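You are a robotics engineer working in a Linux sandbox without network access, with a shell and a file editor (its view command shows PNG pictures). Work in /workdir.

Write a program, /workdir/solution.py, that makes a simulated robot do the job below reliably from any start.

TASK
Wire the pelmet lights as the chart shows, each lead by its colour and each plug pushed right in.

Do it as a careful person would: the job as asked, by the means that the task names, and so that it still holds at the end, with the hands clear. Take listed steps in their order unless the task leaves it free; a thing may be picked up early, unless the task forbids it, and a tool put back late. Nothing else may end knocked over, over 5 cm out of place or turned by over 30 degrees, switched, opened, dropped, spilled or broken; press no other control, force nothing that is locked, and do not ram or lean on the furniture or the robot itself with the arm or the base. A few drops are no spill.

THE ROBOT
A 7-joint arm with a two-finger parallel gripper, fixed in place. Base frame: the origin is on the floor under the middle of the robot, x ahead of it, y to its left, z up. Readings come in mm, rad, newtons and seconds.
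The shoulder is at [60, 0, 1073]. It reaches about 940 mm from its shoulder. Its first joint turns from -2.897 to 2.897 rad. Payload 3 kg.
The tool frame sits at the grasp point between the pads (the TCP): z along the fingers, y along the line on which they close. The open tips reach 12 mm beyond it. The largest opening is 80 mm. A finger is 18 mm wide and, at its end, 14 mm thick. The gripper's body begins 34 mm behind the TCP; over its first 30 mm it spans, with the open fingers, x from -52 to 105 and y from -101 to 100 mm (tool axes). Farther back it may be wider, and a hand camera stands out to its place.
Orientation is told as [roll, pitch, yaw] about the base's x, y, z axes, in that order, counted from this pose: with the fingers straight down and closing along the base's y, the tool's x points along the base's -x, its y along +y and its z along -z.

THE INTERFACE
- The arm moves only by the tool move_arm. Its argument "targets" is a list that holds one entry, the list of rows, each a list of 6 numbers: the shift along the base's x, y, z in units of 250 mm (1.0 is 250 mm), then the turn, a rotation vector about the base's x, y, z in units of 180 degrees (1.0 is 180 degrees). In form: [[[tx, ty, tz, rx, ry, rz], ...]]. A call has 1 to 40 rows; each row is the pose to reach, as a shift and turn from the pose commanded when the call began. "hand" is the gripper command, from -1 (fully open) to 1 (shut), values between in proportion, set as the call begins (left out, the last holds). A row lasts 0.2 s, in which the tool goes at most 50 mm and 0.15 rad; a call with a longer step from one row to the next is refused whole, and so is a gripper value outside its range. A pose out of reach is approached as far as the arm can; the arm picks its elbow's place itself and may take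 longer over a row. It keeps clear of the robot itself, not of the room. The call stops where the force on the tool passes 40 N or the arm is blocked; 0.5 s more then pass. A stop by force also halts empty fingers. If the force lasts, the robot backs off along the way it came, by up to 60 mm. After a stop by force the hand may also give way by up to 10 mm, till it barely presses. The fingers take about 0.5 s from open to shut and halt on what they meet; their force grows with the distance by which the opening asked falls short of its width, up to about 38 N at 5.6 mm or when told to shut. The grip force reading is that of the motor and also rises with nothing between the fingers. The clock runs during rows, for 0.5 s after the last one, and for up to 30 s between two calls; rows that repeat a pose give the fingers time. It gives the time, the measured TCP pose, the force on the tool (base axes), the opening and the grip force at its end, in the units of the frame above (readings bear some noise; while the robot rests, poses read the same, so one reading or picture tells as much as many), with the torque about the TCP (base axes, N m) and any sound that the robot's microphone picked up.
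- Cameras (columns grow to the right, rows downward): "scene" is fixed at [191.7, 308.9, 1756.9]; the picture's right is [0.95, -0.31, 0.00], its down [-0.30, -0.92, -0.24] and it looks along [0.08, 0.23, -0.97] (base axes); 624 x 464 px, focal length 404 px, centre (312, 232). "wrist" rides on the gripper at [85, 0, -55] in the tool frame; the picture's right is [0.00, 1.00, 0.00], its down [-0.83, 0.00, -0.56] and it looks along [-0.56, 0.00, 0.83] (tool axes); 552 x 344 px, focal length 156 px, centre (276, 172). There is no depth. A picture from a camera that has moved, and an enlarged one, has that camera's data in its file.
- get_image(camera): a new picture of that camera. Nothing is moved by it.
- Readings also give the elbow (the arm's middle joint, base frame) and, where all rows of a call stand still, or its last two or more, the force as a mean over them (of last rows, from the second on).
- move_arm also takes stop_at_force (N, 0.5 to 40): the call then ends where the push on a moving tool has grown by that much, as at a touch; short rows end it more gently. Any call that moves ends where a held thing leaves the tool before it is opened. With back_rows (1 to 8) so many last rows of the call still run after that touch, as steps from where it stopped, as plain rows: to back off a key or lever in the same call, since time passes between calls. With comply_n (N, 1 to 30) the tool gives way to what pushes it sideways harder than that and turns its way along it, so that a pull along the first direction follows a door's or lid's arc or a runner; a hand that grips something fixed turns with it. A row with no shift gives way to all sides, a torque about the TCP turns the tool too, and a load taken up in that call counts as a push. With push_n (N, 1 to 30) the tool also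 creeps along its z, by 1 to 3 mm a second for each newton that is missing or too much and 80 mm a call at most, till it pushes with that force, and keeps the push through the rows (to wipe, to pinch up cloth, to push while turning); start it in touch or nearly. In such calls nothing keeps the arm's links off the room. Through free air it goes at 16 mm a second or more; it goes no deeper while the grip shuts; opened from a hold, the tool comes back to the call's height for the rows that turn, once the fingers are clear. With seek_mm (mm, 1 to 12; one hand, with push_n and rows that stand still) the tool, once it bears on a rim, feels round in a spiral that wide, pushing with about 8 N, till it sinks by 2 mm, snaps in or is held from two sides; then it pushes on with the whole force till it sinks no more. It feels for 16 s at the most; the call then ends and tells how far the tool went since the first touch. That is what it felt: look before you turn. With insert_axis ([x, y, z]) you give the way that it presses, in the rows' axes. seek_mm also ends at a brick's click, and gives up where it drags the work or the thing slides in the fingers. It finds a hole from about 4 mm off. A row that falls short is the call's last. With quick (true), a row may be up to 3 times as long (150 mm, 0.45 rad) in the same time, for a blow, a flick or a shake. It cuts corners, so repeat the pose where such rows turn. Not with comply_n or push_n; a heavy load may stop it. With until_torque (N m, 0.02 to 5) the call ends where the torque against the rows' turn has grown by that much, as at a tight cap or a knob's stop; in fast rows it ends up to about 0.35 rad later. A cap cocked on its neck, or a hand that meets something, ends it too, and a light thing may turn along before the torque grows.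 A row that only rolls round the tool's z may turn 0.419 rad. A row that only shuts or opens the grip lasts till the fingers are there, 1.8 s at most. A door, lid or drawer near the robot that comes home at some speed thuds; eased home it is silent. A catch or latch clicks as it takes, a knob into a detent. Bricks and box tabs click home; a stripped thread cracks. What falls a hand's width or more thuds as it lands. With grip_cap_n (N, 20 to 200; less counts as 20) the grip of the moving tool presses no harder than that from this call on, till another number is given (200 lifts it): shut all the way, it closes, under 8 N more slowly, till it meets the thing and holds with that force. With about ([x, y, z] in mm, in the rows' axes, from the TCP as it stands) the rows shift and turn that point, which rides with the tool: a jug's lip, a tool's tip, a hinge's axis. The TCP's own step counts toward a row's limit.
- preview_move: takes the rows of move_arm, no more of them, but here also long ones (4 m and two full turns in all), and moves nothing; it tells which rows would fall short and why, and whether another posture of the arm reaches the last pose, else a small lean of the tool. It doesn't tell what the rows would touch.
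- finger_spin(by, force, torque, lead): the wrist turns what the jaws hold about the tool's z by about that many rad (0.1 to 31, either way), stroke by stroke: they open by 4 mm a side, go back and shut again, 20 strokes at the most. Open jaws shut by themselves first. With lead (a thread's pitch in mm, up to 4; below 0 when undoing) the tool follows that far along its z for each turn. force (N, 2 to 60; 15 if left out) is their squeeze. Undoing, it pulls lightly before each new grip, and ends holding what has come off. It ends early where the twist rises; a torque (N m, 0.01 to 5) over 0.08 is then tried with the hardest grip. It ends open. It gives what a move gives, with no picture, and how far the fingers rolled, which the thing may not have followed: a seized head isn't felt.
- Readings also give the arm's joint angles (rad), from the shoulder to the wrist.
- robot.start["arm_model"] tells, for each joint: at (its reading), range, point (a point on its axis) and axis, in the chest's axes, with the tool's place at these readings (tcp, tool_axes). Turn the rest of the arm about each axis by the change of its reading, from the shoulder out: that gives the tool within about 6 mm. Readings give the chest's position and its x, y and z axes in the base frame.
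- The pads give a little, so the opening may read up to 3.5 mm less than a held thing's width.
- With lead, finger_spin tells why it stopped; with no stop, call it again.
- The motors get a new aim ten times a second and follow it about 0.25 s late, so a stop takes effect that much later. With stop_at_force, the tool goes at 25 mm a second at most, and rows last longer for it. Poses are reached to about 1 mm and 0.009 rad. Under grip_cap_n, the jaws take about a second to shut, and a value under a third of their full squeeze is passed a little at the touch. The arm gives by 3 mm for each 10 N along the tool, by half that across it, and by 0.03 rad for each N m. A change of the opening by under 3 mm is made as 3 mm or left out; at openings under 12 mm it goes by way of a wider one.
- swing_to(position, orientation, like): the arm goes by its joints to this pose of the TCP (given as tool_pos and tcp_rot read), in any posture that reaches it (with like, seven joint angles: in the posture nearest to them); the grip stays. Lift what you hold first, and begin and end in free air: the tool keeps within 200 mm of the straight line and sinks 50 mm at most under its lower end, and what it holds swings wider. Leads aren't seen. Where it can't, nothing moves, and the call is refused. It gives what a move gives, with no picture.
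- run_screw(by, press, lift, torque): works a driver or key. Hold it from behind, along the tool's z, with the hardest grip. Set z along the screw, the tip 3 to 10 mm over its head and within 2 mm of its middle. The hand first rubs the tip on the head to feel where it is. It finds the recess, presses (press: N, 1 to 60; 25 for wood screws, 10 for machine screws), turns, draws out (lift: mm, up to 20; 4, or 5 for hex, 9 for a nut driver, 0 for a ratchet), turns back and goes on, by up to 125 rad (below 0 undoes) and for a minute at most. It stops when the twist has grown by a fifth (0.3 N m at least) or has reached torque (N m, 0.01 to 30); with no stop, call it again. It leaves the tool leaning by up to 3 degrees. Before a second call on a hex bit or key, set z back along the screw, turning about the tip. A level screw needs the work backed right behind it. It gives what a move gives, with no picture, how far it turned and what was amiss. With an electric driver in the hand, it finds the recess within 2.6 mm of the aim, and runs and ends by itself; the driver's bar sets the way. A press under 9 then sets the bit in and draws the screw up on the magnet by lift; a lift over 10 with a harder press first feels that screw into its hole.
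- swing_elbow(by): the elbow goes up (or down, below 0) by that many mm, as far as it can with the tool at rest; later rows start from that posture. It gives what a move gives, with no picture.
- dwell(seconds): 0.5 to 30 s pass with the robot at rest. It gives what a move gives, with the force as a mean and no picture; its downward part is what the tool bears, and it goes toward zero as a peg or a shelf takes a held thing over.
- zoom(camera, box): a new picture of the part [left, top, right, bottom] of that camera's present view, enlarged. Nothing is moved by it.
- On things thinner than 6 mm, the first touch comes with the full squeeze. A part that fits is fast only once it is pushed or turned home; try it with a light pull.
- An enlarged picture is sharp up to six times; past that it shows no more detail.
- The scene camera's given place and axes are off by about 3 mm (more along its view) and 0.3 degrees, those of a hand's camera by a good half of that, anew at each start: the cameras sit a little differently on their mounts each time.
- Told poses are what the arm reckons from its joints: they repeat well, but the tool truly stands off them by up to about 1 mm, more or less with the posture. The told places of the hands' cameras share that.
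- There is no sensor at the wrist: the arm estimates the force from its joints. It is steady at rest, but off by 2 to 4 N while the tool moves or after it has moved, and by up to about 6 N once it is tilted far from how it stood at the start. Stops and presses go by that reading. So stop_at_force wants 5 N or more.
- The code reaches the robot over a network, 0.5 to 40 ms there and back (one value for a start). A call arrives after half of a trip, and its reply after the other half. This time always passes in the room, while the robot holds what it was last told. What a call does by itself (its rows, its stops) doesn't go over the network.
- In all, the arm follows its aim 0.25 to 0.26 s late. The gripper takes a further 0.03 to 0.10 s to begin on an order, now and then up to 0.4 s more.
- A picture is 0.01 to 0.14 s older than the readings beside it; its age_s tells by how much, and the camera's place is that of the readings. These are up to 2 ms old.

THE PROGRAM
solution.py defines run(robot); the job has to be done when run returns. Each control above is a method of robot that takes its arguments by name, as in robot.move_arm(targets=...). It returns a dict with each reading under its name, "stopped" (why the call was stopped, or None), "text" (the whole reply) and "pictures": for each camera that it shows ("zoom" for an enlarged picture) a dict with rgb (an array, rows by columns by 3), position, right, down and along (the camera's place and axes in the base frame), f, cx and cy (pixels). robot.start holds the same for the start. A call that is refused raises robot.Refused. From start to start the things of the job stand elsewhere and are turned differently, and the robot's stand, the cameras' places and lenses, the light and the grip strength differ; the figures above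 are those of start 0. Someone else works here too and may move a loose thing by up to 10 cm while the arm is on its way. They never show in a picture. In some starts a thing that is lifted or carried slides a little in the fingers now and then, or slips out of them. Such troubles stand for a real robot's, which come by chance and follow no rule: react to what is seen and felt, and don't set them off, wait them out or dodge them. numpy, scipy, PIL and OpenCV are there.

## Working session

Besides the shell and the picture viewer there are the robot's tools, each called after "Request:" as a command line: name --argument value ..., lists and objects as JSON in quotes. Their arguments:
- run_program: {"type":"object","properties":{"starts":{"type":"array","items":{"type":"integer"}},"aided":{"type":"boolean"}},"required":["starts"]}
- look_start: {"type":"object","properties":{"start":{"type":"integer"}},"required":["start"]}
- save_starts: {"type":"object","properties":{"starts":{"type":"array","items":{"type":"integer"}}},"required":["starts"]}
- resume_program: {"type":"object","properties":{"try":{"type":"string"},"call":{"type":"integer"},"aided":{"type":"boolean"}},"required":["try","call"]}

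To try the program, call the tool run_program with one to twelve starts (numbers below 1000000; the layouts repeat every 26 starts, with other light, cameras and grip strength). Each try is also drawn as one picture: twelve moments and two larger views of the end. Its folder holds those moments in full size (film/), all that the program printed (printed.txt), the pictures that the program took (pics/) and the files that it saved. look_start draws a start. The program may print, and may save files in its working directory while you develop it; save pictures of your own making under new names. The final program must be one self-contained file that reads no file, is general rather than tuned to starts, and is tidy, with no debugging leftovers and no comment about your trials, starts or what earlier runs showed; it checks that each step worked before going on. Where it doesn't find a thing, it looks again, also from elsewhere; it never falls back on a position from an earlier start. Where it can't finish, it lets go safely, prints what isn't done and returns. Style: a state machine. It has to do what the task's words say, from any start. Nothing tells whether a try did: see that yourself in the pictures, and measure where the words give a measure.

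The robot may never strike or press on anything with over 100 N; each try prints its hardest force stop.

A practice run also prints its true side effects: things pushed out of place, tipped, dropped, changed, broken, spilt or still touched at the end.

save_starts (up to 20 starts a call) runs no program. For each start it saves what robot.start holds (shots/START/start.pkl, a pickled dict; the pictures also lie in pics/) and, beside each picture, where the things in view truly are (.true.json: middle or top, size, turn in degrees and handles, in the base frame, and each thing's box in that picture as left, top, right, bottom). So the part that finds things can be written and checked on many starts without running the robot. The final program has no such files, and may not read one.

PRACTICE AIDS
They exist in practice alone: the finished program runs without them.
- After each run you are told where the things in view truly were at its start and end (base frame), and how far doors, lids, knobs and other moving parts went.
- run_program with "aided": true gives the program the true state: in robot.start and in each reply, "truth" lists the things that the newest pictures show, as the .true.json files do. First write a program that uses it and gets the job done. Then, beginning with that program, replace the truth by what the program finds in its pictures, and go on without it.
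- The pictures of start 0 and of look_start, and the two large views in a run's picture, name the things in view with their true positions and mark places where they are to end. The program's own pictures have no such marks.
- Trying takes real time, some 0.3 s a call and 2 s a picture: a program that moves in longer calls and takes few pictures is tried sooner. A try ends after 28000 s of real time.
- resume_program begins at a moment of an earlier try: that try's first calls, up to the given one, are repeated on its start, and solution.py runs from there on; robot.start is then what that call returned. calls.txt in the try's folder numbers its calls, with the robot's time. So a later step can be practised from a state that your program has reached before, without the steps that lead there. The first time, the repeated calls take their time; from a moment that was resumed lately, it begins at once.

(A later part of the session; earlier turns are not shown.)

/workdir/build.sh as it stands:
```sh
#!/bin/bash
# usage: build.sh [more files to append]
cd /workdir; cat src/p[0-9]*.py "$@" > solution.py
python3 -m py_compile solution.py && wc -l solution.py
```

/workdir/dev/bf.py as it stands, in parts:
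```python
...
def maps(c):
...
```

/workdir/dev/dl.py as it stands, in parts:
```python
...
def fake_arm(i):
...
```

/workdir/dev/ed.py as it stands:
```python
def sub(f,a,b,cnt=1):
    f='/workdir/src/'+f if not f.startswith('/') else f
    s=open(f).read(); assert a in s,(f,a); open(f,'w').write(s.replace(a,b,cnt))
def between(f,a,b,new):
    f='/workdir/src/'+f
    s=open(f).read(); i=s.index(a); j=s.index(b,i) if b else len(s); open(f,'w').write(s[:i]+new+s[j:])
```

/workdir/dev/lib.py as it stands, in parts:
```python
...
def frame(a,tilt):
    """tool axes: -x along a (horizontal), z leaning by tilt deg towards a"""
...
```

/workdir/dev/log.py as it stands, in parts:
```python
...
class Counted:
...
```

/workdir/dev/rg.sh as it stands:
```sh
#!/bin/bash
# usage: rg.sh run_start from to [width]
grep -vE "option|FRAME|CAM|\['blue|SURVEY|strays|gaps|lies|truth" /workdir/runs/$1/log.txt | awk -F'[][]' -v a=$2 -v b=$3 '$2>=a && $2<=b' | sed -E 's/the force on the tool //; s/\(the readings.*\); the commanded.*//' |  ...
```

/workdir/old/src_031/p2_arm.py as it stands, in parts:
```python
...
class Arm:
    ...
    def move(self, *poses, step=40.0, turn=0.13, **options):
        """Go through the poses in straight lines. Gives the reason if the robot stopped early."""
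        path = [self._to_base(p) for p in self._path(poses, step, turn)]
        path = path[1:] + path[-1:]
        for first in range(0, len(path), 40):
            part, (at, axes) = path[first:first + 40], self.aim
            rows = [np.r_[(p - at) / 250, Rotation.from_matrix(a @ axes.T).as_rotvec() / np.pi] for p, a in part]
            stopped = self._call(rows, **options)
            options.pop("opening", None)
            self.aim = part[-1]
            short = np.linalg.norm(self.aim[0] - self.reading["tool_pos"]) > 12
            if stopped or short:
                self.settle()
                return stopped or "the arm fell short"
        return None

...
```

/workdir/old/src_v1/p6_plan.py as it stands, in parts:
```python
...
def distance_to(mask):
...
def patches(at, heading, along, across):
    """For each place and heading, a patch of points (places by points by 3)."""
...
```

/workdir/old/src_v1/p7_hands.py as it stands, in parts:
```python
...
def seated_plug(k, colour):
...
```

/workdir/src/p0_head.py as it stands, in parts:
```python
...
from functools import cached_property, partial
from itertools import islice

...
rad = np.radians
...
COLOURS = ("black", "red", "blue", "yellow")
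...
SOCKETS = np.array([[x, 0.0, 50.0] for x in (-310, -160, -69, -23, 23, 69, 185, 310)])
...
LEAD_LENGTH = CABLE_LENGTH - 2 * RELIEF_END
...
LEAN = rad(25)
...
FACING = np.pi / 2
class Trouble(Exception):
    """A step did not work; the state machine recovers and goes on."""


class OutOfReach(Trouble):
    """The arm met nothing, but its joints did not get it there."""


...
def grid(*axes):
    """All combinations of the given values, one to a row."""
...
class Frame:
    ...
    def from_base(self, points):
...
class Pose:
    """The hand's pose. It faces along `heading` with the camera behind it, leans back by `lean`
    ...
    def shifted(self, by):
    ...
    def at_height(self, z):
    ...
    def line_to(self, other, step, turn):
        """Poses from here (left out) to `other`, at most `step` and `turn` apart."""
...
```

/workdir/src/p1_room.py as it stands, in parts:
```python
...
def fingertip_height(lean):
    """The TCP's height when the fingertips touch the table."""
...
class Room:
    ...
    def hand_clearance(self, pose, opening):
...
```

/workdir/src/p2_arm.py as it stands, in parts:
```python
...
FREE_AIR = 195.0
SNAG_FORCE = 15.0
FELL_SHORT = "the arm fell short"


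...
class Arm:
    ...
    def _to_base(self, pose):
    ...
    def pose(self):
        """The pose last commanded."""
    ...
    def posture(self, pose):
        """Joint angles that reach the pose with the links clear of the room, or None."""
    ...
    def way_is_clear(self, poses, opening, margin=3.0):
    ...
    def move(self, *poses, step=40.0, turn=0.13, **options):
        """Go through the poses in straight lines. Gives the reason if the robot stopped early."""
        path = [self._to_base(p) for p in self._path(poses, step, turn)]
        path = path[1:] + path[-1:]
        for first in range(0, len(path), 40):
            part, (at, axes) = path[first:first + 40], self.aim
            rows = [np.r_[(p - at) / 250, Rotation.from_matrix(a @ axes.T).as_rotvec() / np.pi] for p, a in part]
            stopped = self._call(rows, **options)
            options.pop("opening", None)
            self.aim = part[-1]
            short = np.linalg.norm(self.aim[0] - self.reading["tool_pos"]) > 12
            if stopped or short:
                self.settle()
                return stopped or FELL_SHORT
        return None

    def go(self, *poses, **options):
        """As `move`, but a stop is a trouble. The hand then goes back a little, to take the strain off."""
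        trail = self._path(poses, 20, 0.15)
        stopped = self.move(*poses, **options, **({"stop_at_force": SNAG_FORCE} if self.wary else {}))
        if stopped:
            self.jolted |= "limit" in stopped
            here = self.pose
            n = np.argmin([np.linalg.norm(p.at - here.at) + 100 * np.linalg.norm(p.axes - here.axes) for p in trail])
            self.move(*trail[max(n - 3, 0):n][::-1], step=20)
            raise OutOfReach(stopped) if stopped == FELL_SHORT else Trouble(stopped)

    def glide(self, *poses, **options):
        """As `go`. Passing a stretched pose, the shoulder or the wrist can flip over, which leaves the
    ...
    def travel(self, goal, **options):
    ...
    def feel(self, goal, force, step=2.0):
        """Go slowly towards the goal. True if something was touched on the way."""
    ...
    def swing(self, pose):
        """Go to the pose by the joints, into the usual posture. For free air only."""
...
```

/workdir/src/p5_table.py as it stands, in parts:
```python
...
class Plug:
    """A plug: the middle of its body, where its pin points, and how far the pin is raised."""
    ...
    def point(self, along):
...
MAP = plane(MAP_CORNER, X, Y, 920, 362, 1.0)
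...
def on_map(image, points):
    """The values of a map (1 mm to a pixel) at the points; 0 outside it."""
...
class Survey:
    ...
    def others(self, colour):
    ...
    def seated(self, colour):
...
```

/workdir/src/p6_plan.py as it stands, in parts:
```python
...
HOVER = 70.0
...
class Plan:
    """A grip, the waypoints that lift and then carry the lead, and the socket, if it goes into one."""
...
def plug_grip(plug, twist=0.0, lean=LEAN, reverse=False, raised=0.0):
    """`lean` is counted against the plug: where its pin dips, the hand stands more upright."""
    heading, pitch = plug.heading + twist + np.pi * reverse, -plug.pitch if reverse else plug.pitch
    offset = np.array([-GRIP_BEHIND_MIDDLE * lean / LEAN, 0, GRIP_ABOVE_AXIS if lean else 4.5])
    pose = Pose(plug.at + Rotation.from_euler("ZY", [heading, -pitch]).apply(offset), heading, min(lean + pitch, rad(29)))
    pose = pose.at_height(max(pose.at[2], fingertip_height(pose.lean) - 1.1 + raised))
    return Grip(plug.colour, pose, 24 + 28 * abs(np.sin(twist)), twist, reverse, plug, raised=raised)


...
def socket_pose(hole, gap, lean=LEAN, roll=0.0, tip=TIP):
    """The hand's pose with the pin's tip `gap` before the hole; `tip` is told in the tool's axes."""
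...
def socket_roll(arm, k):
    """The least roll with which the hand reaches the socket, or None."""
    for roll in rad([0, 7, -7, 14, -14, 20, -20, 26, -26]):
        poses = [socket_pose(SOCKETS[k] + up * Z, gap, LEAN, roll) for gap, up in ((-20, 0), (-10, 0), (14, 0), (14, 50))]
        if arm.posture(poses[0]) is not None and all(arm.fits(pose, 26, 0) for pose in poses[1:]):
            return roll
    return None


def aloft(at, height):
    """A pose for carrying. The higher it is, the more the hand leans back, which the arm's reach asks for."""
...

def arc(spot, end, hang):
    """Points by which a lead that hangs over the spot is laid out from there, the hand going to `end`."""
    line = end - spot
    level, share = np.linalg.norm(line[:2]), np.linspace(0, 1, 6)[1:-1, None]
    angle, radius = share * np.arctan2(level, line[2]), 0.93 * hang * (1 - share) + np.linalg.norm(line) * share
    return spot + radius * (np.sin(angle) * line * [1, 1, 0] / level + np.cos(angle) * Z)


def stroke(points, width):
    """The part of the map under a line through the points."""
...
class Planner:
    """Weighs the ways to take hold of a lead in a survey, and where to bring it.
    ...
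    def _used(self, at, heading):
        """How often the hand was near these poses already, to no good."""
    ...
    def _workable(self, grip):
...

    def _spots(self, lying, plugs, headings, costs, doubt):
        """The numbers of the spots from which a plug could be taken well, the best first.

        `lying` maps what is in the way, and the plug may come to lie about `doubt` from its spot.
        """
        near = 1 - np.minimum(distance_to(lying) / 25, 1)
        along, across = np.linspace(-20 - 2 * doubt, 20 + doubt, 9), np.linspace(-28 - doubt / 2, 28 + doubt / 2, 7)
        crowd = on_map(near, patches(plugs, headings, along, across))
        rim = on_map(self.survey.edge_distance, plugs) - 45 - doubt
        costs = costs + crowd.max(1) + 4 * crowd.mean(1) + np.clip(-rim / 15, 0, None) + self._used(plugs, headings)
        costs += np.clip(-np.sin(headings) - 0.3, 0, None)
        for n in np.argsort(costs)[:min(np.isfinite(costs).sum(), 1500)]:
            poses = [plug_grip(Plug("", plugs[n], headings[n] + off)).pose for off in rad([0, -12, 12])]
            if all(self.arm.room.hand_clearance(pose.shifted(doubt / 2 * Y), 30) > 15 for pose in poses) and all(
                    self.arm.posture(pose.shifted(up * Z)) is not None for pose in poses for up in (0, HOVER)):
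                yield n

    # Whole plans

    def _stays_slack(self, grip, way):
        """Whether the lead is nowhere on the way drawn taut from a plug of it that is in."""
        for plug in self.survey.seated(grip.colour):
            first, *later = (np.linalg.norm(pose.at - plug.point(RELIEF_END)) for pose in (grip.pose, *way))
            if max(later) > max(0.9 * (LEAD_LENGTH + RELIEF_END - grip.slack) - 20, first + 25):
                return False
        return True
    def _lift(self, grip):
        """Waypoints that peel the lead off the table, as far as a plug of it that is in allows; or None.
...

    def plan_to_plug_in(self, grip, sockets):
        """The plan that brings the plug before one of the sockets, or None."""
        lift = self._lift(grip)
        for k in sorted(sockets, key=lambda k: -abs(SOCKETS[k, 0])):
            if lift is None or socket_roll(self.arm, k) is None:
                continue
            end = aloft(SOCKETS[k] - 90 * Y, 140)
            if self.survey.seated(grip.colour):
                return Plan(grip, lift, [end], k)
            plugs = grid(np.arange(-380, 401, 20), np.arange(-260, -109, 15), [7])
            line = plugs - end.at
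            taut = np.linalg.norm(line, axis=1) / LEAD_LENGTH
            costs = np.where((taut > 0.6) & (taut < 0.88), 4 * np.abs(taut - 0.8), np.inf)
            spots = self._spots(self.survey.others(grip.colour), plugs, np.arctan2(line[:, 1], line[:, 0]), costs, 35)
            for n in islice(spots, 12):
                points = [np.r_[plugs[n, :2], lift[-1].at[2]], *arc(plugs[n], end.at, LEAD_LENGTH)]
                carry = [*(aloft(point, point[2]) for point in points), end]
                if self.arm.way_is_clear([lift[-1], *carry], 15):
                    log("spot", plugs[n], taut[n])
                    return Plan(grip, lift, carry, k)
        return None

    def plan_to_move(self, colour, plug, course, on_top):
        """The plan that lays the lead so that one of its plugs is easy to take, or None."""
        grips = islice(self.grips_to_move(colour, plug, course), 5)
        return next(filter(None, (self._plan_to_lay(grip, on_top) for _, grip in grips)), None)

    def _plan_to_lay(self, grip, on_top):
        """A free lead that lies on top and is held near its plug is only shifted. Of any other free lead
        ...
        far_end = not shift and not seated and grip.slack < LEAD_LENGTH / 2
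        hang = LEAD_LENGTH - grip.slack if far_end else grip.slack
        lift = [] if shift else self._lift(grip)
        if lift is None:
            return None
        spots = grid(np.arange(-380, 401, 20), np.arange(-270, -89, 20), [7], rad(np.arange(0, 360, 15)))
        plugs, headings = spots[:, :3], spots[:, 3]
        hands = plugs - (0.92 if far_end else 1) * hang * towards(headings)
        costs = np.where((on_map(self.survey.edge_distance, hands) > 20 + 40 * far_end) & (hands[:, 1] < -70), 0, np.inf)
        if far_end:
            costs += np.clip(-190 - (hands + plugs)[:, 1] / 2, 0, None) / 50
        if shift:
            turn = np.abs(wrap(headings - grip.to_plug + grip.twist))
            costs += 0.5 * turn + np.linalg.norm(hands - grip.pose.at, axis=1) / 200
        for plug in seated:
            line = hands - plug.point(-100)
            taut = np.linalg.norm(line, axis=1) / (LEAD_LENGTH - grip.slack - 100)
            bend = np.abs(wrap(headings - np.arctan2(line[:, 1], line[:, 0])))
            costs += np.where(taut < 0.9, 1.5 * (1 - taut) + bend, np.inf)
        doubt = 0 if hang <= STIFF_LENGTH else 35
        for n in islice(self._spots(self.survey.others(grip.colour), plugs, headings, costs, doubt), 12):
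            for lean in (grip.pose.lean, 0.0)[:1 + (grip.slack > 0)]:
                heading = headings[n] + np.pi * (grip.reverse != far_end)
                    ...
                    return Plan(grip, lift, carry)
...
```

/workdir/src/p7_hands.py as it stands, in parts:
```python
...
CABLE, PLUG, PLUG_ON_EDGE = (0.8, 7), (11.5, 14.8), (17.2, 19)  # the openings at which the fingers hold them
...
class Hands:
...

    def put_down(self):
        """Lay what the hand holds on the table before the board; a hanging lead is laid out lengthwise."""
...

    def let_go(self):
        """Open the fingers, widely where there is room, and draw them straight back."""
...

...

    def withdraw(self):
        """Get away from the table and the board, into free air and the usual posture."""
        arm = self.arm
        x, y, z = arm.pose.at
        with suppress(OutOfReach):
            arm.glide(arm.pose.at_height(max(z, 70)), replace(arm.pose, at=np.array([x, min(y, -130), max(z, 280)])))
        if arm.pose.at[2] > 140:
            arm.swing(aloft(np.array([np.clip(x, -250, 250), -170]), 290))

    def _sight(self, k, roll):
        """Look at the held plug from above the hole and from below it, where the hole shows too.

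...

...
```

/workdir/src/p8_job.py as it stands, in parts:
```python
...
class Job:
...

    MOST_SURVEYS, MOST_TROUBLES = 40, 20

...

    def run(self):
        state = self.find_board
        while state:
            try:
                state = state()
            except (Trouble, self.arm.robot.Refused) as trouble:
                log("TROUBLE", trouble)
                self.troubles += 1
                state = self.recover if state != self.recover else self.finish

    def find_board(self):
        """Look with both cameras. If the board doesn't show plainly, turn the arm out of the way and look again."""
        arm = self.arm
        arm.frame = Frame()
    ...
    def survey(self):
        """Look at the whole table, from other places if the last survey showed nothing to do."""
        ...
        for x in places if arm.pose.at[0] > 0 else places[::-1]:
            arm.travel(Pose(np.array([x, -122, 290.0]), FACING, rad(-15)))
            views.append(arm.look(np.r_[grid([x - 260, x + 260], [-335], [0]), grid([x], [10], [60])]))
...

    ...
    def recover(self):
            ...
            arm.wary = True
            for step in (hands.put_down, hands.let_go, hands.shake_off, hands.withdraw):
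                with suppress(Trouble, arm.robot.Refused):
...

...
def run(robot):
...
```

```bash
cd /workdir && cp old/src_031/* src/ && cat > /tmp/e.py <<'E'
exec(open('/workdir/dev/ed.py').read())
sub('p0_head.py','''    """A step did not work; the state machine recovers and goes on."""
''','''    """A step did not work; the state machine recovers and goes on."""


class OutOfReach(Trouble):
    """The arm met nothing, but its joints did not get it there."""
''')
sub('p0_head.py','from itertools import islice','from itertools import islice, product, takewhile')
sub('p2_arm.py','''return stopped or "the arm fell short"''','''return stopped or FELL_SHORT''')
sub('p2_arm.py','''SNAG_FORCE = 15.0
''','''SNAG_FORCE = 15.0
FELL_SHORT = "the arm fell short"
''')
sub('p2_arm.py','''        """As `move`, but a stop is a trouble. The hand then goes back a little, to take the strain off."""''',
'''        """As `move`, but a stop is a trouble. After one by force the hand goes back a little, to ease the strain."""''')
sub('p2_arm.py','''        if stopped:
            self.jolted |= "limit" in stopped
''','''        if stopped == FELL_SHORT:
            raise OutOfReach(stopped)
        if stopped:
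            self.jolted |= "limit" in stopped
''')
between('p7_hands.py','    def put_down(','    def let_go(','''    def _holds_aloft(self):
        return self.arm.opening == 0 and self.arm.reading["opening"] > CABLE[0] and self.arm.pose.at[2] > 25

    def put_down(self):
        """Lay what the hand holds on the table before the board; a hanging lead is laid out lengthwise."""
        arm = self.arm
        x, _, z = arm.pose.at
        if not self._holds_aloft():
            return
        if z > 420:
            end = np.array([x - 420 * np.sign(x + 0.01), -150, 120])
            arm.glide(*[aloft(p, p[2]) for p in (*arc(np.array([x, -170, 7]), end, z), end)])
        end = Pose(np.r_[np.clip(arm.pose.at[0], -330, 330), -125, fingertip_height(LEAN) + 3], FACING, LEAN)
        arm.travel(end.shifted(15 * Z), height=75)
        arm.feel(end, 8)

    def lower(self):
        """What could not be put down is at least brought straight down, as far as there is room."""
        arm = self.arm
        if self._holds_aloft():
            way = arm.pose.line_to(arm.pose.at_height(24), 15, 1)
            arm.go(*takewhile(lambda pose: arm.room.hand_clearance(pose, 26) > 6, way))

''')
between('p7_hands.py','    def withdraw(','    def _sight(','''    def withdraw(self):
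        """Get away from the table and the board as far as the posture allows, and then into the usual posture."""
        arm = self.arm
        x, y, z = arm.pose.at
        with suppress(OutOfReach):
            arm.go(arm.pose.at_height(max(z, 70)), replace(arm.pose, at=np.array([x, min(y, -130), max(z, 280)])))
        arm.swing(overlook(np.clip(x, -200, 200)))

''')
sub('p6_plan.py','''def arc(spot''','''def overlook(x):
    """A pose from which the camera sees a third of the table, and the sockets."""
    return Pose(np.array([x, -122, 290.0]), FACING, rad(-15))


def arc(spot''')
sub('p8_job.py','arm.travel(Pose(np.array([x, -122, 290.0]), FACING, rad(-15)))','arm.travel(overlook(x))')
sub('p8_job.py','(hands.put_down, hands.let_go,','(hands.put_down, hands.lower, hands.let_go,')
between('p6_plan.py','    def _spots(','    # Whole plans','''    def _spots(self, colour, plugs, headings, costs, doubt, handy=True):
        """The numbers of the spots for a plug, the barest first. It may come to lie about `doubt` from its spot.

        With `handy`, only those from which the plug could be taken to be plugged in.
        """
        near = 1 - np.minimum(distance_to(self.survey.others(colour)) / 25, 1)
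        along, across = np.linspace(-20 - 2 * doubt, 20 + doubt, 9), np.linspace(-28 - doubt / 2, 28 + doubt / 2, 7)
        crowd = on_map(near, patches(plugs, headings, along, across))
        rim = on_map(self.survey.edge_distance, plugs) - 45 - doubt
        costs = costs + crowd.max(1) + 4 * crowd.mean(1) + np.clip(-rim / 15, 0, None) + self._used(plugs, headings)
        costs += np.clip(-np.sin(headings) - 0.3, 0, None)
        best_first = np.argsort(costs)[:min(np.isfinite(costs).sum(), 1500)]
        return (n for n in best_first if not handy or self._is_handy(plugs[n], headings[n], doubt))

    def _is_handy(self, at, heading, doubt):
        poses = [plug_grip(Plug("", at, heading + off)).pose for off in rad([0, -12, 12])]
        return (all(self.arm.room.hand_clearance(pose.shifted(doubt / 2 * Y), 30) > 15 for pose in poses)
                and all(self.arm.posture(pose.shifted(up * Z)) is not None for pose in poses for up in (0, HOVER)))

''')
between('p6_plan.py','    def plan_to_plug_in(','    def plan_to_move(','''    def plan_to_plug_in(self, grip, sockets):
        """The plan that brings the plug before one of the sockets, or None.

        Where there is no handy spot for the lead's other plug, any bare one will do.
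        """
        lift = self._lift(grip)
        sockets = sorted((k for k in sockets if socket_roll(self.arm, k) is not None), key=lambda k: -abs(SOCKETS[k, 0]))
        for handy, k in product((True, False), sockets if lift else ()):
            end = aloft(SOCKETS[k] - 90 * Y, 140)
            if self.survey.seated(grip.colour):
                return Plan(grip, lift, [end], k)
            plugs = grid(np.arange(-380, 401, 20), np.arange(-260, -109, 15), [7])
            line = plugs - end.at
            taut = np.linalg.norm(line, axis=1) / LEAD_LENGTH
            costs = np.where((taut > 0.6) & (taut < 0.88), 4 * np.abs(taut - 0.8), np.inf)
            spots = self._spots(grip.colour, plugs, np.arctan2(line[:, 1], line[:, 0]), costs, 35, handy)
            for n in islice(spots, 12 if handy else 60):
                points = [np.r_[plugs[n, :2], lift[-1].at[2]], *arc(plugs[n], end.at, LEAD_LENGTH)]
                carry = [*(aloft(point, point[2]) for point in points), end]
                if self.arm.way_is_clear([lift[-1], *carry], 15):
                    log("spot", plugs[n], taut[n], handy)
                    return Plan(grip, lift, carry, k)
        return None

''')
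sub('p6_plan.py','self._spots(self.survey.others(grip.colour), plugs, headings, costs, doubt)','self._spots(grip.colour, plugs, headings, costs, doubt)')
E
python3 /tmp/e.py && cat > dev/tfeas.py <<'E'
# static feasibility of the plans on a bare table, for every layout
exec(open('/workdir/dev/dl.py').read())
from multiprocessing import Pool
CH=['blue','black','black','red','blue','yellow','red','yellow']
OUT=[]
def log(*a): OUT.append(a)
class Bare(Survey):
    def __init__(s,plugs_in,colour,plug):
        s.plugs_in=plugs_in
        s.table=(MAP[...,0]>-437)&(MAP[...,0]<448)&(MAP[...,1]>-320)
        s.edge_distance=cv2.distanceTransform(np.pad(s.table,((1,0),(1,1))).astype(np.uint8),cv2.DIST_L2,5)[1:,1:-1]
        s.maps={c:np.zeros(MAP.shape[:2],bool) for c in COLOURS}
        s.maps[colour]=stroke(np.array([plug.at,plug.point(-100)]),4)
def one(i):
    a=fake_arm(i); a.aim=a._to_base(overlook(0.)); a.reading=dict(a.reading,opening=24); res=[]
    for colour in COLOURS:
        ks=[k for k in range(8) if CH[k]==colour]
        a.room.plugs_in.clear(); a.room.plugs_in.update({k:seated_plug(k,CH[k]) for k in range(8) if k not in ks})
        plug=Plug(colour,np.array([0,-150,7.]),FACING); g=plug_grip(plug)
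        OUT.clear(); P=Planner(a,Bare(dict(a.room.plugs_in),colour,plug),[],set())
        rolls=[socket_roll(a,k) for k in ks]
        p=P.plan_to_plug_in(g,ks)
        s=f"{colour[:3]} r{[None if r is None else int(round(np.degrees(r))) for r in rolls]}"
        if not p: res.append(s+' NONE'); continue
        s+=f" k{p.socket}{'' if OUT[-1][-1] else ' ANY'}"
        a.room.plugs_in[p.socket]=seated_plug(p.socket,colour); rest=[k for k in ks if k!=p.socket]
        spot=OUT[-1][1]; line=spot-SOCKETS[p.socket]+90*Y; plug=Plug(colour,spot,np.arctan2(line[1],line[0]))
        P=Planner(a,Bare(dict(a.room.plugs_in),colour,plug),[],set())
        g2=plug_grip(plug)
        if P._workable(g2) and P.plan_to_plug_in(g2,rest): s+=' direct'
        mv=None
        for rev in (False,True):
            g3=plug_grip(plug,0.0,0.0,rev)
            if P._workable(g3) and not mv: mv=P._plan_to_lay(g3,False)
        if not mv: s+=' NOMOVE'
        else:
            plug=Plug(colour,OUT[-1][1],rad(OUT[-1][2])); P=Planner(a,Bare(dict(a.room.plugs_in),colour,plug),[],set()); g2=plug_grip(plug)
            if not (P._workable(g2) and P.plan_to_plug_in(g2,rest)): s+=' NOSECOND'
        res.append(s)
    return f"{i} {a.frame.from_base(a.kinematics.shoulder).round()[:2]} "+' | '.join(res)
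with Pool(4) as pl:
    for r in pl.imap(one,range(26)): print(r,flush=True)
E
nproc; time OMP_NUM_THREADS=1 python3 dev/tfeas.py
```

```text
2
0 [-265. -634.] bla r[0, 0] k1 direct | red r[0, 0] k6 direct | blu r[0, 0] k0 direct | yel r[0, -7] k7 direct
1 [-132. -642.] bla r[0, 0] k1 direct | red r[0, 0] k6 direct | blu r[0, 0] k4 direct | yel r[0, 0] k7 direct
2 [-265. -634.] bla r[0, 0] k1 direct | red r[0, 0] k6 direct | blu r[0, 0] k0 direct | yel r[0, 0] k7 direct
3 [ 325. -624.] bla r[0, 0] k1 ANY | red r[0, 0] k6 direct | blu r[26, 0] k0 direct | yel r[0, 0] k7 direct
4 [-265. -634.] bla r[0, 0] k1 direct | red r[0, 0] k6 direct | blu r[0, 0] k0 direct | yel r[0, -7] k7 direct
5 [-265. -584.] bla r[0, 0] k1 direct | red r[0, 0] k6 direct | blu r[0, 0] k0 direct | yel r[0, 0] k7 direct
6 [-315. -584.] bla r[0, 0] k1 direct | red r[0, 0] k6 direct | blu r[0, 0] k0 direct | yel r[0, -7] k7 direct
7 [-265. -634.] bla r[0, 0] k1 direct | red r[0, 0] k6 direct | blu r[0, 0] k0 direct | yel r[0, -7] k7 direct
8 [-265. -584.] bla r[0, 0] k1 direct | red r[0, 0] k6 direct | blu r[0, 0] k0 direct | yel r[0, 0] k7 direct
9 [-265. -634.] bla r[0, 0] k1 direct | red r[0, 0] k6 direct | blu r[0, 0] k0 direct | yel r[0, 0] k7 direct
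10 [-265. -634.] bla r[0, 0] k1 direct | red r[0, 0] k6 direct | blu r[0, 0] k0 direct | yel r[0, -7] k7 direct
11 [-267. -592.] bla r[0, 0] k1 direct | red r[0, 0] k6 direct | blu r[0, 0] k0 direct | yel r[0, 0] k7 direct
12 [-215. -684.] bla r[0, 0] k1 direct | red r[0, 0] k6 direct | blu r[0, 0] k0 direct | yel r[0, -7] k7 direct
13 [-265. -634.] bla r[0, 0] k1 direct | red r[0, 0] k6 direct | blu r[0, 0] k0 direct | yel r[0, -7] k7 direct
14 [  17. -691.] bla r[0, 0] k2 direct NOMOVE | red r[0, 0] k6 direct | blu r[0, 0] k4 direct | yel r[0, 0] k7 direct
15 [-133. -642.] bla r[0, 0] k1 direct | red r[0, 0] k6 direct | blu r[0, 0] k4 direct | yel r[0, 0] k7 direct
16 [-265. -584.] bla r[0, 0] k1 direct | red r[0, 0] k6 direct | blu r[0, 0] k0 direct | yel r[0, 0] k7 direct
17 [-265. -634.] bla r[0, 0] k1 direct | red r[0, 0] k6 direct | blu r[0, 0] k0 direct | yel r[0, 0] k7 direct
18 [-265. -634.] bla r[0, 0] k1 direct | red r[0, 0] k6 direct | blu r[0, 0] k0 direct | yel r[0, -7] k7 direct
19 [-315. -584.] bla r[0, 0] k1 direct | red r[0, 0] k6 direct | blu r[0, 0] k0 direct | yel r[0, -7] k7 direct
20 [-215. -684.] bla r[0, 0] k1 direct | red r[0, 0] k6 direct | blu r[0, 0] k0 direct | yel r[0, -7] k7 direct
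21 [-215. -684.] bla r[0, 0] k1 direct | red r[0, 0] k6 direct | blu r[0, 0] k0 direct | yel r[0, -7] k7 direct
22 [-133. -642.] bla r[0, 0] k1 direct | red r[0, 0] k6 direct | blu r[0, 0] k4 direct | yel r[0, 0] k7 direct
23 [-233. -592.] bla r[0, 0] k1 direct | red r[0, 0] k6 direct | blu r[0, 0] k4 direct | yel r[0, 0] k7 direct
24 [-133. -642.] bla r[0, 0] k1 direct | red r[0, 0] k6 direct | blu r[0, 0] k4 direct | yel r[0, 0] k7 direct
25 [-265. -534.] bla r[0, 0] k1 direct | red r[0, 0] k6 direct NOMOVE | blu r[0, 0] k0 direct | yel r[0, 0] k7 direct
real	0m34.368s
user	1m3.933s
sys	0m1.220s
```

```bash
cd /workdir && cat > dev/t2.py <<'E'
s=open('/workdir/dev/tfeas.py').read(); exec(s[:s.index('def one')])
for i,colour in ((14,'black'),(25,'red')):
    a=fake_arm(i); a.aim=a._to_base(overlook(0.)); a.reading=dict(a.reading,opening=24)
    ks=[k for k in range(8) if CH[k]==colour]
    a.room.plugs_in.update({k:seated_plug(k,CH[k]) for k in range(8) if k not in ks})
    plug=Plug(colour,np.array([0,-150,7.]),FACING); g=plug_grip(plug)
    P=Planner(a,Bare(dict(a.room.plugs_in),colour,plug),[],set()); p=P.plan_to_plug_in(g,ks)
    a.room.plugs_in[p.socket]=seated_plug(p.socket,colour)
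    spot=OUT[-1][1]; line=spot-SOCKETS[p.socket]+90*Y; plug=Plug(colour,spot,np.arctan2(line[1],line[0])); print(plug)
    P=Planner(a,Bare(dict(a.room.plugs_in),colour,plug),[],set())
    for lean in (0,25,-25):
      for rev in (False,True):
        g3=plug_grip(plug,0.0,rad(lean),rev); w=P._workable(g3)
        print(lean,rev,w,w and P._lift(g3) is not None,w and P._plan_to_lay(g3,False) is not None)
E
python3 dev/t2.py
```

```text
Plug(colour='black', at=array([ 400., -155.,    7.]), heading=np.float64(-0.1377154780209743), pitch=0.0)
0 False False False False
0 True False False False
25 False True True True
25 True False False False
-25 False False False False
-25 True False False False
Plug(colour='red', at=array([-260., -215.,    7.]), heading=np.float64(-2.8677506173626504), pitch=0.0)
0 False False False False
0 True False False False
25 False True True True
25 True False False False
-25 False True True True
-25 True True True True
```

```bash
cd /workdir && dev/rg.sh 031_start198 410 470 140; echo; dev/rg.sh 031_start54 300 345 140; echo; dev/rg.sh 031_start27 400 470 140
```

```text
[415] PLAN blue (71.4,-246.2,13.6 h51 l25 r0) slack 0.00 twist 0.00 False to 4 
[418] hover blue(74.1,-245.6,15.0 h48 p-40.0) 0.76 0.00
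[420] hover blue(73.8,-243.6,17.1 h54 p-35.6) 0.80 0.25
[423] shut 0.00 3.51
[423] TROUBLE the fingers shut to 0 mm, which is not what they were to hold
[435] PLAN blue (70.7,-244.8,13.6 h50 l25 r0) slack 0.00 twist 0.00 False to 4 
[438] hover blue(73.5,-244.2,15.0 h47 p-40.0) 0.76 0.00
[440] hover blue(72.9,-244.1,14.9 h48 p-24.4) 0.71 1.03
[443] shut 0.00 1.56
[443] TROUBLE the fingers shut to 0 mm, which is not what they were to hold
[455] spot [100.0, -270.0, 7.0] 15.00 hang 42.00 shift False
[455] PLAN blue (36.6,-264.2,12.0 h43 l0 r0) slack 42.00 twist 0.00 False to None 
[461] cable off by [-0.2, 0.2, 8.1] 1
[464] shut 2.70 -1.56

[300] SWING (0.0,-122.0,290.0 h90 l-15 r0) [2.152, 0.583, -1.227, 1.778, 0.398, 1.393, -0.761] [1.1, 0.3, -0.0, 1.8, -0.1, 1.3, -0.4]
[304] PLAN black (219.6,-167.4,13.6 h-33 l25 r0) slack 0.00 twist -33.00 False to 2 
[307] hover black(223.3,-170.1,9.0 h-1 p-10.0) 0.80 1.04
[309] hover black(218.7,-167.0,13.4 h-6 p-16.8) 0.70 0.00
[312] shut 12.90 0.37
[322] TROUBLE the plug does not show in the fingers
[336] spot [260.0, -250.0, 7.0] 345.00 hang 0.00 shift False
[336] PLAN black (-99.1,-99.0,16.5 h106 l0 r0) slack 0.00 twist -18.00 False to None raised
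[339] hover black(-98.7,-98.8,7.0 h127 p0.0) 0.85 2.63
[341] hover black(-98.8,-98.7,7.0 h127 p0.0) 0.63 2.26
[344] shut 12.90 0.20

[404] SWING (142.2,-101.0,269.5 h90 l30 r0) [2.101, -0.412, -1.82, 2.279, -0.353, 0.319, -0.309] [0.3, 0.1, 0.0, 2.3, 0.6, 0.4, -1.0]
[411] held (5.0,-0.7,-8.2 h0 p10.2) tip [28.6, -0.7, -4.0] hole [-0.1, 0.0, -0.0]
[413] pressed 22 False [1.0, -0.6, 0.2] 16.27
[418] held (5.0,-0.7,-8.4 h0 p11.0) tip [28.6, -0.7, -3.8] hole [-0.2, 0.0, -0.1]
[420] pressed 22 False [-0.8, -0.6, -0.3] 16.90
[425] held (5.0,-0.9,-8.2 h0 p11.5) tip [28.5, -0.9, -3.4] hole [-0.1, 0.0, 0.0]
[427] pressed 22 False [0.1, -0.2, 2.0] 15.64
[432] held (5.0,-0.8,-8.1 h0 p11.5) tip [28.5, -0.8, -3.3] hole [-0.0, 0.0, -0.1]
[434] pressed 22 False [0.1, 1.1, -3.6] 15.81
[435] TROUBLE the plug does not snap in
[449] spot [-300.0, -230.0, 7.0] 0.87
[449] PLAN red (211.5,-82.2,13.6 h79 l25 r0) slack 0.00 twist 0.00 False to 6 
[452] hover red(211.9,-77.7,7.0 h77 p0.0) 0.91 1.63
[454] hover red(211.6,-78.3,7.0 h77 p0.0) 0.91 0.75
[457] shut 13.30 0.62
```

```bash
cd /workdir && grep -H "limit" runs/031_start*/log.txt | cut -c1-170; cat src/p3_view.py src/p4_board.py
```

```text
# ----------------------------------------------------------------------------------------- pictures

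class View:
    """A picture with its camera, told in a frame."""

    def __init__(self, picture, frame):
        self.rgb = np.ascontiguousarray(picture["rgb"])
        self.at = frame.from_base(picture["position"])
        self.axes = np.array([picture["right"], picture["down"], picture["along"]]) @ frame.axes
        self.focal, self.centre = picture["f"], np.array([picture["cx"], picture["cy"]]) - 0.5

    def corrected(self, error):
        """The same picture, its camera shifted and turned in its own axes by the six numbers."""
        view = copy(self)
        view.at = self.at + error[:3] @ self.axes
        view.axes = Rotation.from_rotvec(error[3:]).as_matrix() @ self.axes
        return view

    def told_in(self, origin, axes):
        """The same picture, told in a frame with this origin and these axes."""
        view = copy(self)
        view.at, view.axes = (self.at - origin) @ axes, self.axes @ axes
        return view

    def project(self, points):
        local = (points - self.at) @ self.axes.T
        return self.centre + self.focal * local[..., :2] / np.maximum(local[..., 2:], 1e-3)

    def rays(self, pixels):
        flat = (np.asarray(pixels, float) - self.centre) / self.focal
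        return unit(flat @ self.axes[:2] + self.axes[2])

    def on_plane(self, pixels, axis, level):
        """Where the pixels' rays meet the plane on which coordinate `axis` is `level`."""
        rays = self.rays(pixels)
        return self.at + rays * ((level - self.at[axis]) / rays[..., axis])[..., None]

    def sample(self, image, points):
        """The image's values at the points (rows by columns by 3); 0 outside the picture."""
        pixels = np.clip(self.project(points), -9, 9999).astype(np.float32)
        return cv2.remap(image, pixels[..., 0], pixels[..., 1], cv2.INTER_LINEAR)

    def box_around(self, points):
        """The part of the picture that holds the points, in the picture's shape, for enlarging."""
        size = np.array(self.rgb.shape[1::-1], float)
        pixels = np.clip(self.project(points) + 0.5, 0, size)
        low, high = pixels.min(0), pixels.max(0)
        half = size / 2 * np.clip(((high - low) / size).max(), 1 / 6, 1)
        middle = np.clip((low + high) / 2, half, size - half)
        return [float(v) for v in np.r_[middle - half, middle + half]]


def hue_saturation_value(rgb, blur=0.6):
    """Hue in degrees, saturation from 0 to 1, value from 0 to 255."""
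    return cv2.split(cv2.cvtColor(cv2.GaussianBlur(rgb.astype(np.float32), (0, 0), blur), cv2.COLOR_RGB2HSV))


def plane(corner, across, down, width, height, step):
    """A sheet of points (rows by columns by 3), to see a flat thing square on."""
    a, d = np.meshgrid(np.arange(0, width, step), np.arange(0, height, step))
    return corner + a[..., None] * across + d[..., None] * down


# ------------------------------------------------------------------------- the board and its chart

OVER_ALL = BENCH_HEIGHT + 510  # a height at which the hand clears all that stands on the bench
# Where the hand looks at the sockets from: x, y, z, and its turn and lean in degrees.
SOCKET_VIEWS = ((-170, -130, 130, 0, 25), (-60, -150, 140, 55, 10), (-110, -120, 170, 0, -20),
                (110, -120, 170, 0, -20), (60, -150, 140, -55, 10), (170, -130, 130, 0, 25))


def board_pattern():
    """Places on and around the board: what shows there, and how much that speaks for the board."""
    on = np.concatenate([np.linspace(a + 10, b - 10, 2 + (b - a) // 35) for a, b in MODULES])
    gaps = [-365, -263, -114, 112, 138, 232, 262, 365]
    bare = np.r_[-385, -360, -260:141:40, 247, 360, 385]
    return (("white", 1.0, np.r_[grid(on, [10, 28], [101]), grid(on, [0], [40])]),
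            ("white", -1.0, np.r_[grid(gaps, [30], [101]), grid(on, [-14], [20])]),
            ("wood", 1.0, np.r_[grid(bare, [38], [120, 150]), grid(bare, [46], [165])]),
            ("wood", -0.5, np.r_[grid([-412, 412], [38], [120, 150]), grid(bare[3:-4], [70], [178])]),
            ("green", 0.5, grid(bare, [-60], [0])))


def find_board(view):
    """The board's frame, roughly, from a picture from above (base frame), and a score up to 2.5."""
    hue, saturation, value = hue_saturation_value(view.rgb)
    masks = {"white": (saturation < 0.18) & (value > 105),
             "wood": (hue > 20) & (hue < 49) & (saturation > 0.43) & (value > 40),
             "green": (hue > 90) & (hue < 180) & (saturation > 0.16)}
    if not masks["wood"].any():
        return Frame(), 0.0
    soft = {name: cv2.GaussianBlur(mask.astype(np.float32), (0, 0), 1.5) for name, mask in masks.items()}
    pattern = board_pattern()

    def score(origins, yaw):
        origins = np.c_[origins, np.full(len(origins), BENCH_HEIGHT)][:, None]
        return sum(weight * view.sample(soft[name], origins + Frame(yaw=yaw).to_base(points)).mean(1)
                   for name, weight, points in pattern)

    wood = view.on_plane(np.argwhere(masks["wood"])[:, ::-1], 2, BENCH_HEIGHT + 135)
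    wood = 12 * np.unique(np.round(wood[:, :2] / 12), axis=0)
    guesses = []
    for yaw in rad(np.arange(-180, 180, 3)):
        origins = wood - 38 * towards(yaw + FACING)[:2]
        scores = score(origins, yaw)
        guesses.append((scores.max(), *origins[scores.argmax()], 300 * yaw))
    simplex = max(guesses)[1:] + np.r_[np.zeros((1, 3)), 6 * np.eye(3)]
    best = minimize(lambda v: -score(v[None, :2], v[2] / 300)[0], simplex[0], method="Nelder-Mead",
                    options={"initial_simplex": simplex, "xatol": 0.2})
    return Frame([*best.x[:2], BENCH_HEIGHT], best.x[2] / 300), -best.fun


def grey(view):
    return view.rgb.astype(np.float32).mean(2)


def hole_contrast(view, points, rim=7.5):
    """How much each point of the faces looks like a dark hole with white all round it."""
    image = grey(view)
    ring = np.min([view.sample(image, points + rim * (np.cos(a) * X + np.sin(a) * Z))
                   for a in rad(np.arange(0, 360, 45))], 0)
    return np.maximum(ring - view.sample(image, points), 0) / (ring + 30)


def find_hole(view, guess, reach, rim=7.5):
    """The middle of the hole near the guess, in the plane of the faces; None if it doesn't show."""
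    near = plane(guess - reach * (X + Z), X, Z, 2 * reach, 2 * reach, 0.5)
    contrast = hole_contrast(view, near, rim)
    if contrast.max() < 0.25:
        return None
    middle = near[contrast > 0.8 * contrast.max()].mean(0)
    for _ in range(2):
        patch = plane(middle - 6.5 * (X + Z), X, Z, 13.1, 13.1, 0.25)
        shade = view.sample(grey(view), patch)
        dark = np.clip((0.8 * np.percentile(shade, 75) - shade) / np.percentile(shade, 75), 0, 0.4)
        dark *= np.linalg.norm(patch - middle, axis=2) < rim - 1
        if not 12 < dark.sum() / 0.4 / 16 < 70:
            return None
        middle = (patch * dark[..., None]).sum((0, 1)) / dark.sum()
    return middle


def sockets_moved(by):
    """The sockets of a board that is shifted and a little turned (x, y, z, turn)."""
    return by[..., None, :3] + SOCKETS + by[..., None, 3:] * SOCKETS[:, :1] * Y


def locate_sockets(views):
    """How the board stands in the frame (shift, turn) and how the camera sits on its mount, or None."""
    near = np.arange(-20, 21, 2.5)
    guesses = grid(near, near, near[2:-2], rad([-1, -0.5, 0, 0.5, 1]))
    guess = guesses[sum(hole_contrast(view, sockets_moved(guesses)).sum(1) for view in views).argmax()]
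    sights = []
    for view in views:
        holes = {k: find_hole(view, point, 5) for k, point in enumerate(sockets_moved(guess))}
        holes = {k: view.project(hole) for k, hole in holes.items() if hole is not None}
        if holes:
            sights.append((view, list(holes), np.array(list(holes.values()))))
    seen = [k for _, ks, _ in sights for k in ks]
    if len(set(seen)) < len(SOCKETS) or len(seen) < 1.5 * len(SOCKETS):
        return None

    def misses(v):
        true_views = [(view.corrected(v[4:]), ks, pixels) for view, ks, pixels in sights]
        rays = [np.cross(sockets_moved(v[:4])[ks] - view.at, view.rays(pixels)) for view, ks, pixels in true_views]
        return np.r_[np.vstack(rays).ravel(), v[4:7] / 4, v[7:] / rad(0.25)]

    fit = least_squares(misses, np.r_[guess, np.zeros(6)], loss="soft_l1", x_scale="jac")
    return (fit.x[:4], fit.x[4:]) if np.percentile(np.abs(fit.fun), 95) < 2 else None


CHART_UP = unit(CHART_TOP - CHART_FOOT)
CHART_SHEET = plane(CHART_TOP - 250 * X, X, -CHART_UP, 500, 310, 1.0)


def read_chart(view):
    """The colour that the chart gives each socket, from left to right, or None.

    The chart draws the sockets in one row, spaced as on the board, each as a dot in its lead's colour.
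    """
    hue, saturation, value = hue_saturation_value(view.sample(view.rgb, CHART_SHEET))
    paper = cv2.dilate(value, np.ones((21, 21)))
    tinted = (saturation > 0.35) & (value > 0.3 * paper)
    inks = {"black": (value < 0.55 * paper) & ~tinted, "red": tinted & ((hue < 20) | (hue > 335)),
            "blue": tinted & (hue > 195) & (hue < 250), "yellow": tinted & (hue > 30) & (hue < 65)}
    ink = np.stack([inks[colour] for colour in COLOURS], -1).astype(np.float32)
    dots = cv2.GaussianBlur(ink, (0, 0), 3) - cv2.GaussianBlur(ink, (0, 0), 7)
    rows = grid(np.arange(225, 276), np.arange(60, 200), np.arange(0.5, 0.65, 0.004))
    columns = np.round(rows[:, :1] + rows[:, 2:] * SOCKETS[:, 0]).astype(int)
    found = cv2.dilate(dots, np.ones((5, 3)))[rows[:, 1:2].astype(int), columns]
    best = found[np.log(np.maximum(found.max(2), 0.01)).sum(1).argmax()]
    colours = [COLOURS[n] for n in best.argmax(1)]
    return colours if best.max(1).min() > 0.15 and sorted(colours) == sorted(2 * COLOURS) else None
```

```bash
cd /workdir && cat > /tmp/e.py <<'E'
exec(open('/workdir/dev/ed.py').read())
sub('p8_job.py','MOST_SURVEYS, MOST_TROUBLES = 40, 20','MOST_SURVEYS, MOST_TROUBLES = 45, 25')
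between('p8_job.py','    def run(self):','    def find_board(','''    def run(self):
        senseless_picture = (ValueError, IndexError, cv2.error)
        state = self.find_board
        while state:
            try:
                state = state()
            except (Trouble, self.arm.robot.Refused, *senseless_picture) as trouble:
                log("TROUBLE", trouble if isinstance(trouble, Trouble) else __import__("traceback").format_exc())
                print(f"Step {state.__name__} did not work: {trouble}")
                self.troubles += 1
                state = self.recover if state != self.recover else self.finish

''')
E
python3 /tmp/e.py && cat > build_final.sh <<'E'
#!/bin/bash
# the program without its practice logging
cd /workdir
cat src/p[0-9]*.py | grep -vE '^\s+(log|dump|truth|truth_near|true_gaps)\(|^\s+g = self.plan.grip$' | sed 's/Counted(robot)/robot/' > ${1:-solution.py}
python3 -m py_compile ${1:-solution.py} && wc -l ${1:-solution.py}
E
chmod +x build_final.sh; ./build_final.sh /tmp/final.py; python3 -m pyflakes /tmp/final.py 2>&1 | head; awk 'length>120' /tmp/final.py | wc -l; awk 'length>120 {print FNR": "length}' /tmp/final.py; ./build.sh dev/log.py
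```

```text
1677 /tmp/final.py
python3.13: No module named pyflakes
4
1005: 122
1027: 122
1174: 121
1210: 121
1785 solution.py
```

```bash
cd /workdir && cat > /tmp/e.py <<'E'
exec(open('/workdir/dev/ed.py').read())
sub('p6_plan.py','''    pose = Pose(plug.at + Rotation.from_euler("ZY", [heading, -pitch]).apply(offset), heading, min(lean + pitch, rad(29)))
''','''    at = plug.at + Rotation.from_euler("ZY", [heading, -pitch]).apply(offset)
    pose = Pose(at, heading, min(lean + pitch, rad(29)))
''')
sub('p6_plan.py','''        poses = [socket_pose(SOCKETS[k] + up * Z, gap, LEAN, roll) for gap, up in ((-20, 0), (-10, 0), (14, 0), (14, 50))]
''','''        poses = [socket_pose(SOCKETS[k] + up * Z, gap, LEAN, roll)
                 for gap, up in ((-20, 0), (-10, 0), (14, 0), (14, 50))]
''')
sub('p6_plan.py','''        sockets = sorted((k for k in sockets if socket_roll(self.arm, k) is not None), key=lambda k: -abs(SOCKETS[k, 0]))
        for handy, k in product((True, False), sockets if lift else ()):
''','''        sockets = [k for k in sockets if lift and socket_roll(self.arm, k) is not None]
        for handy, k in product((True, False), sorted(sockets, key=lambda k: -abs(SOCKETS[k, 0]))):
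''')
sub('p6_plan.py','''        costs = np.where((on_map(self.survey.edge_distance, hands) > 20 + 40 * far_end) & (hands[:, 1] < -70), 0, np.inf)
''','''        on_table = on_map(self.survey.edge_distance, hands) > 20 + 40 * far_end
        costs = np.where(on_table & (hands[:, 1] < -70), 0, np.inf)
''')
E
python3 /tmp/e.py; ./build_final.sh /tmp/final.py; awk 'length>120' /tmp/final.py | wc -l; OMP_NUM_THREADS=1 python3 dev/tfeas.py | grep -E "NONE|ANY|NOSEC"; ./build.sh dev/log.py
```

```text
1680 /tmp/final.py
0
3 [ 325. -624.] bla r[0, 0] k1 ANY | red r[0, 0] k6 direct | blu r[26, 0] k0 direct | yel r[0, 0] k7 direct
1788 solution.py
```

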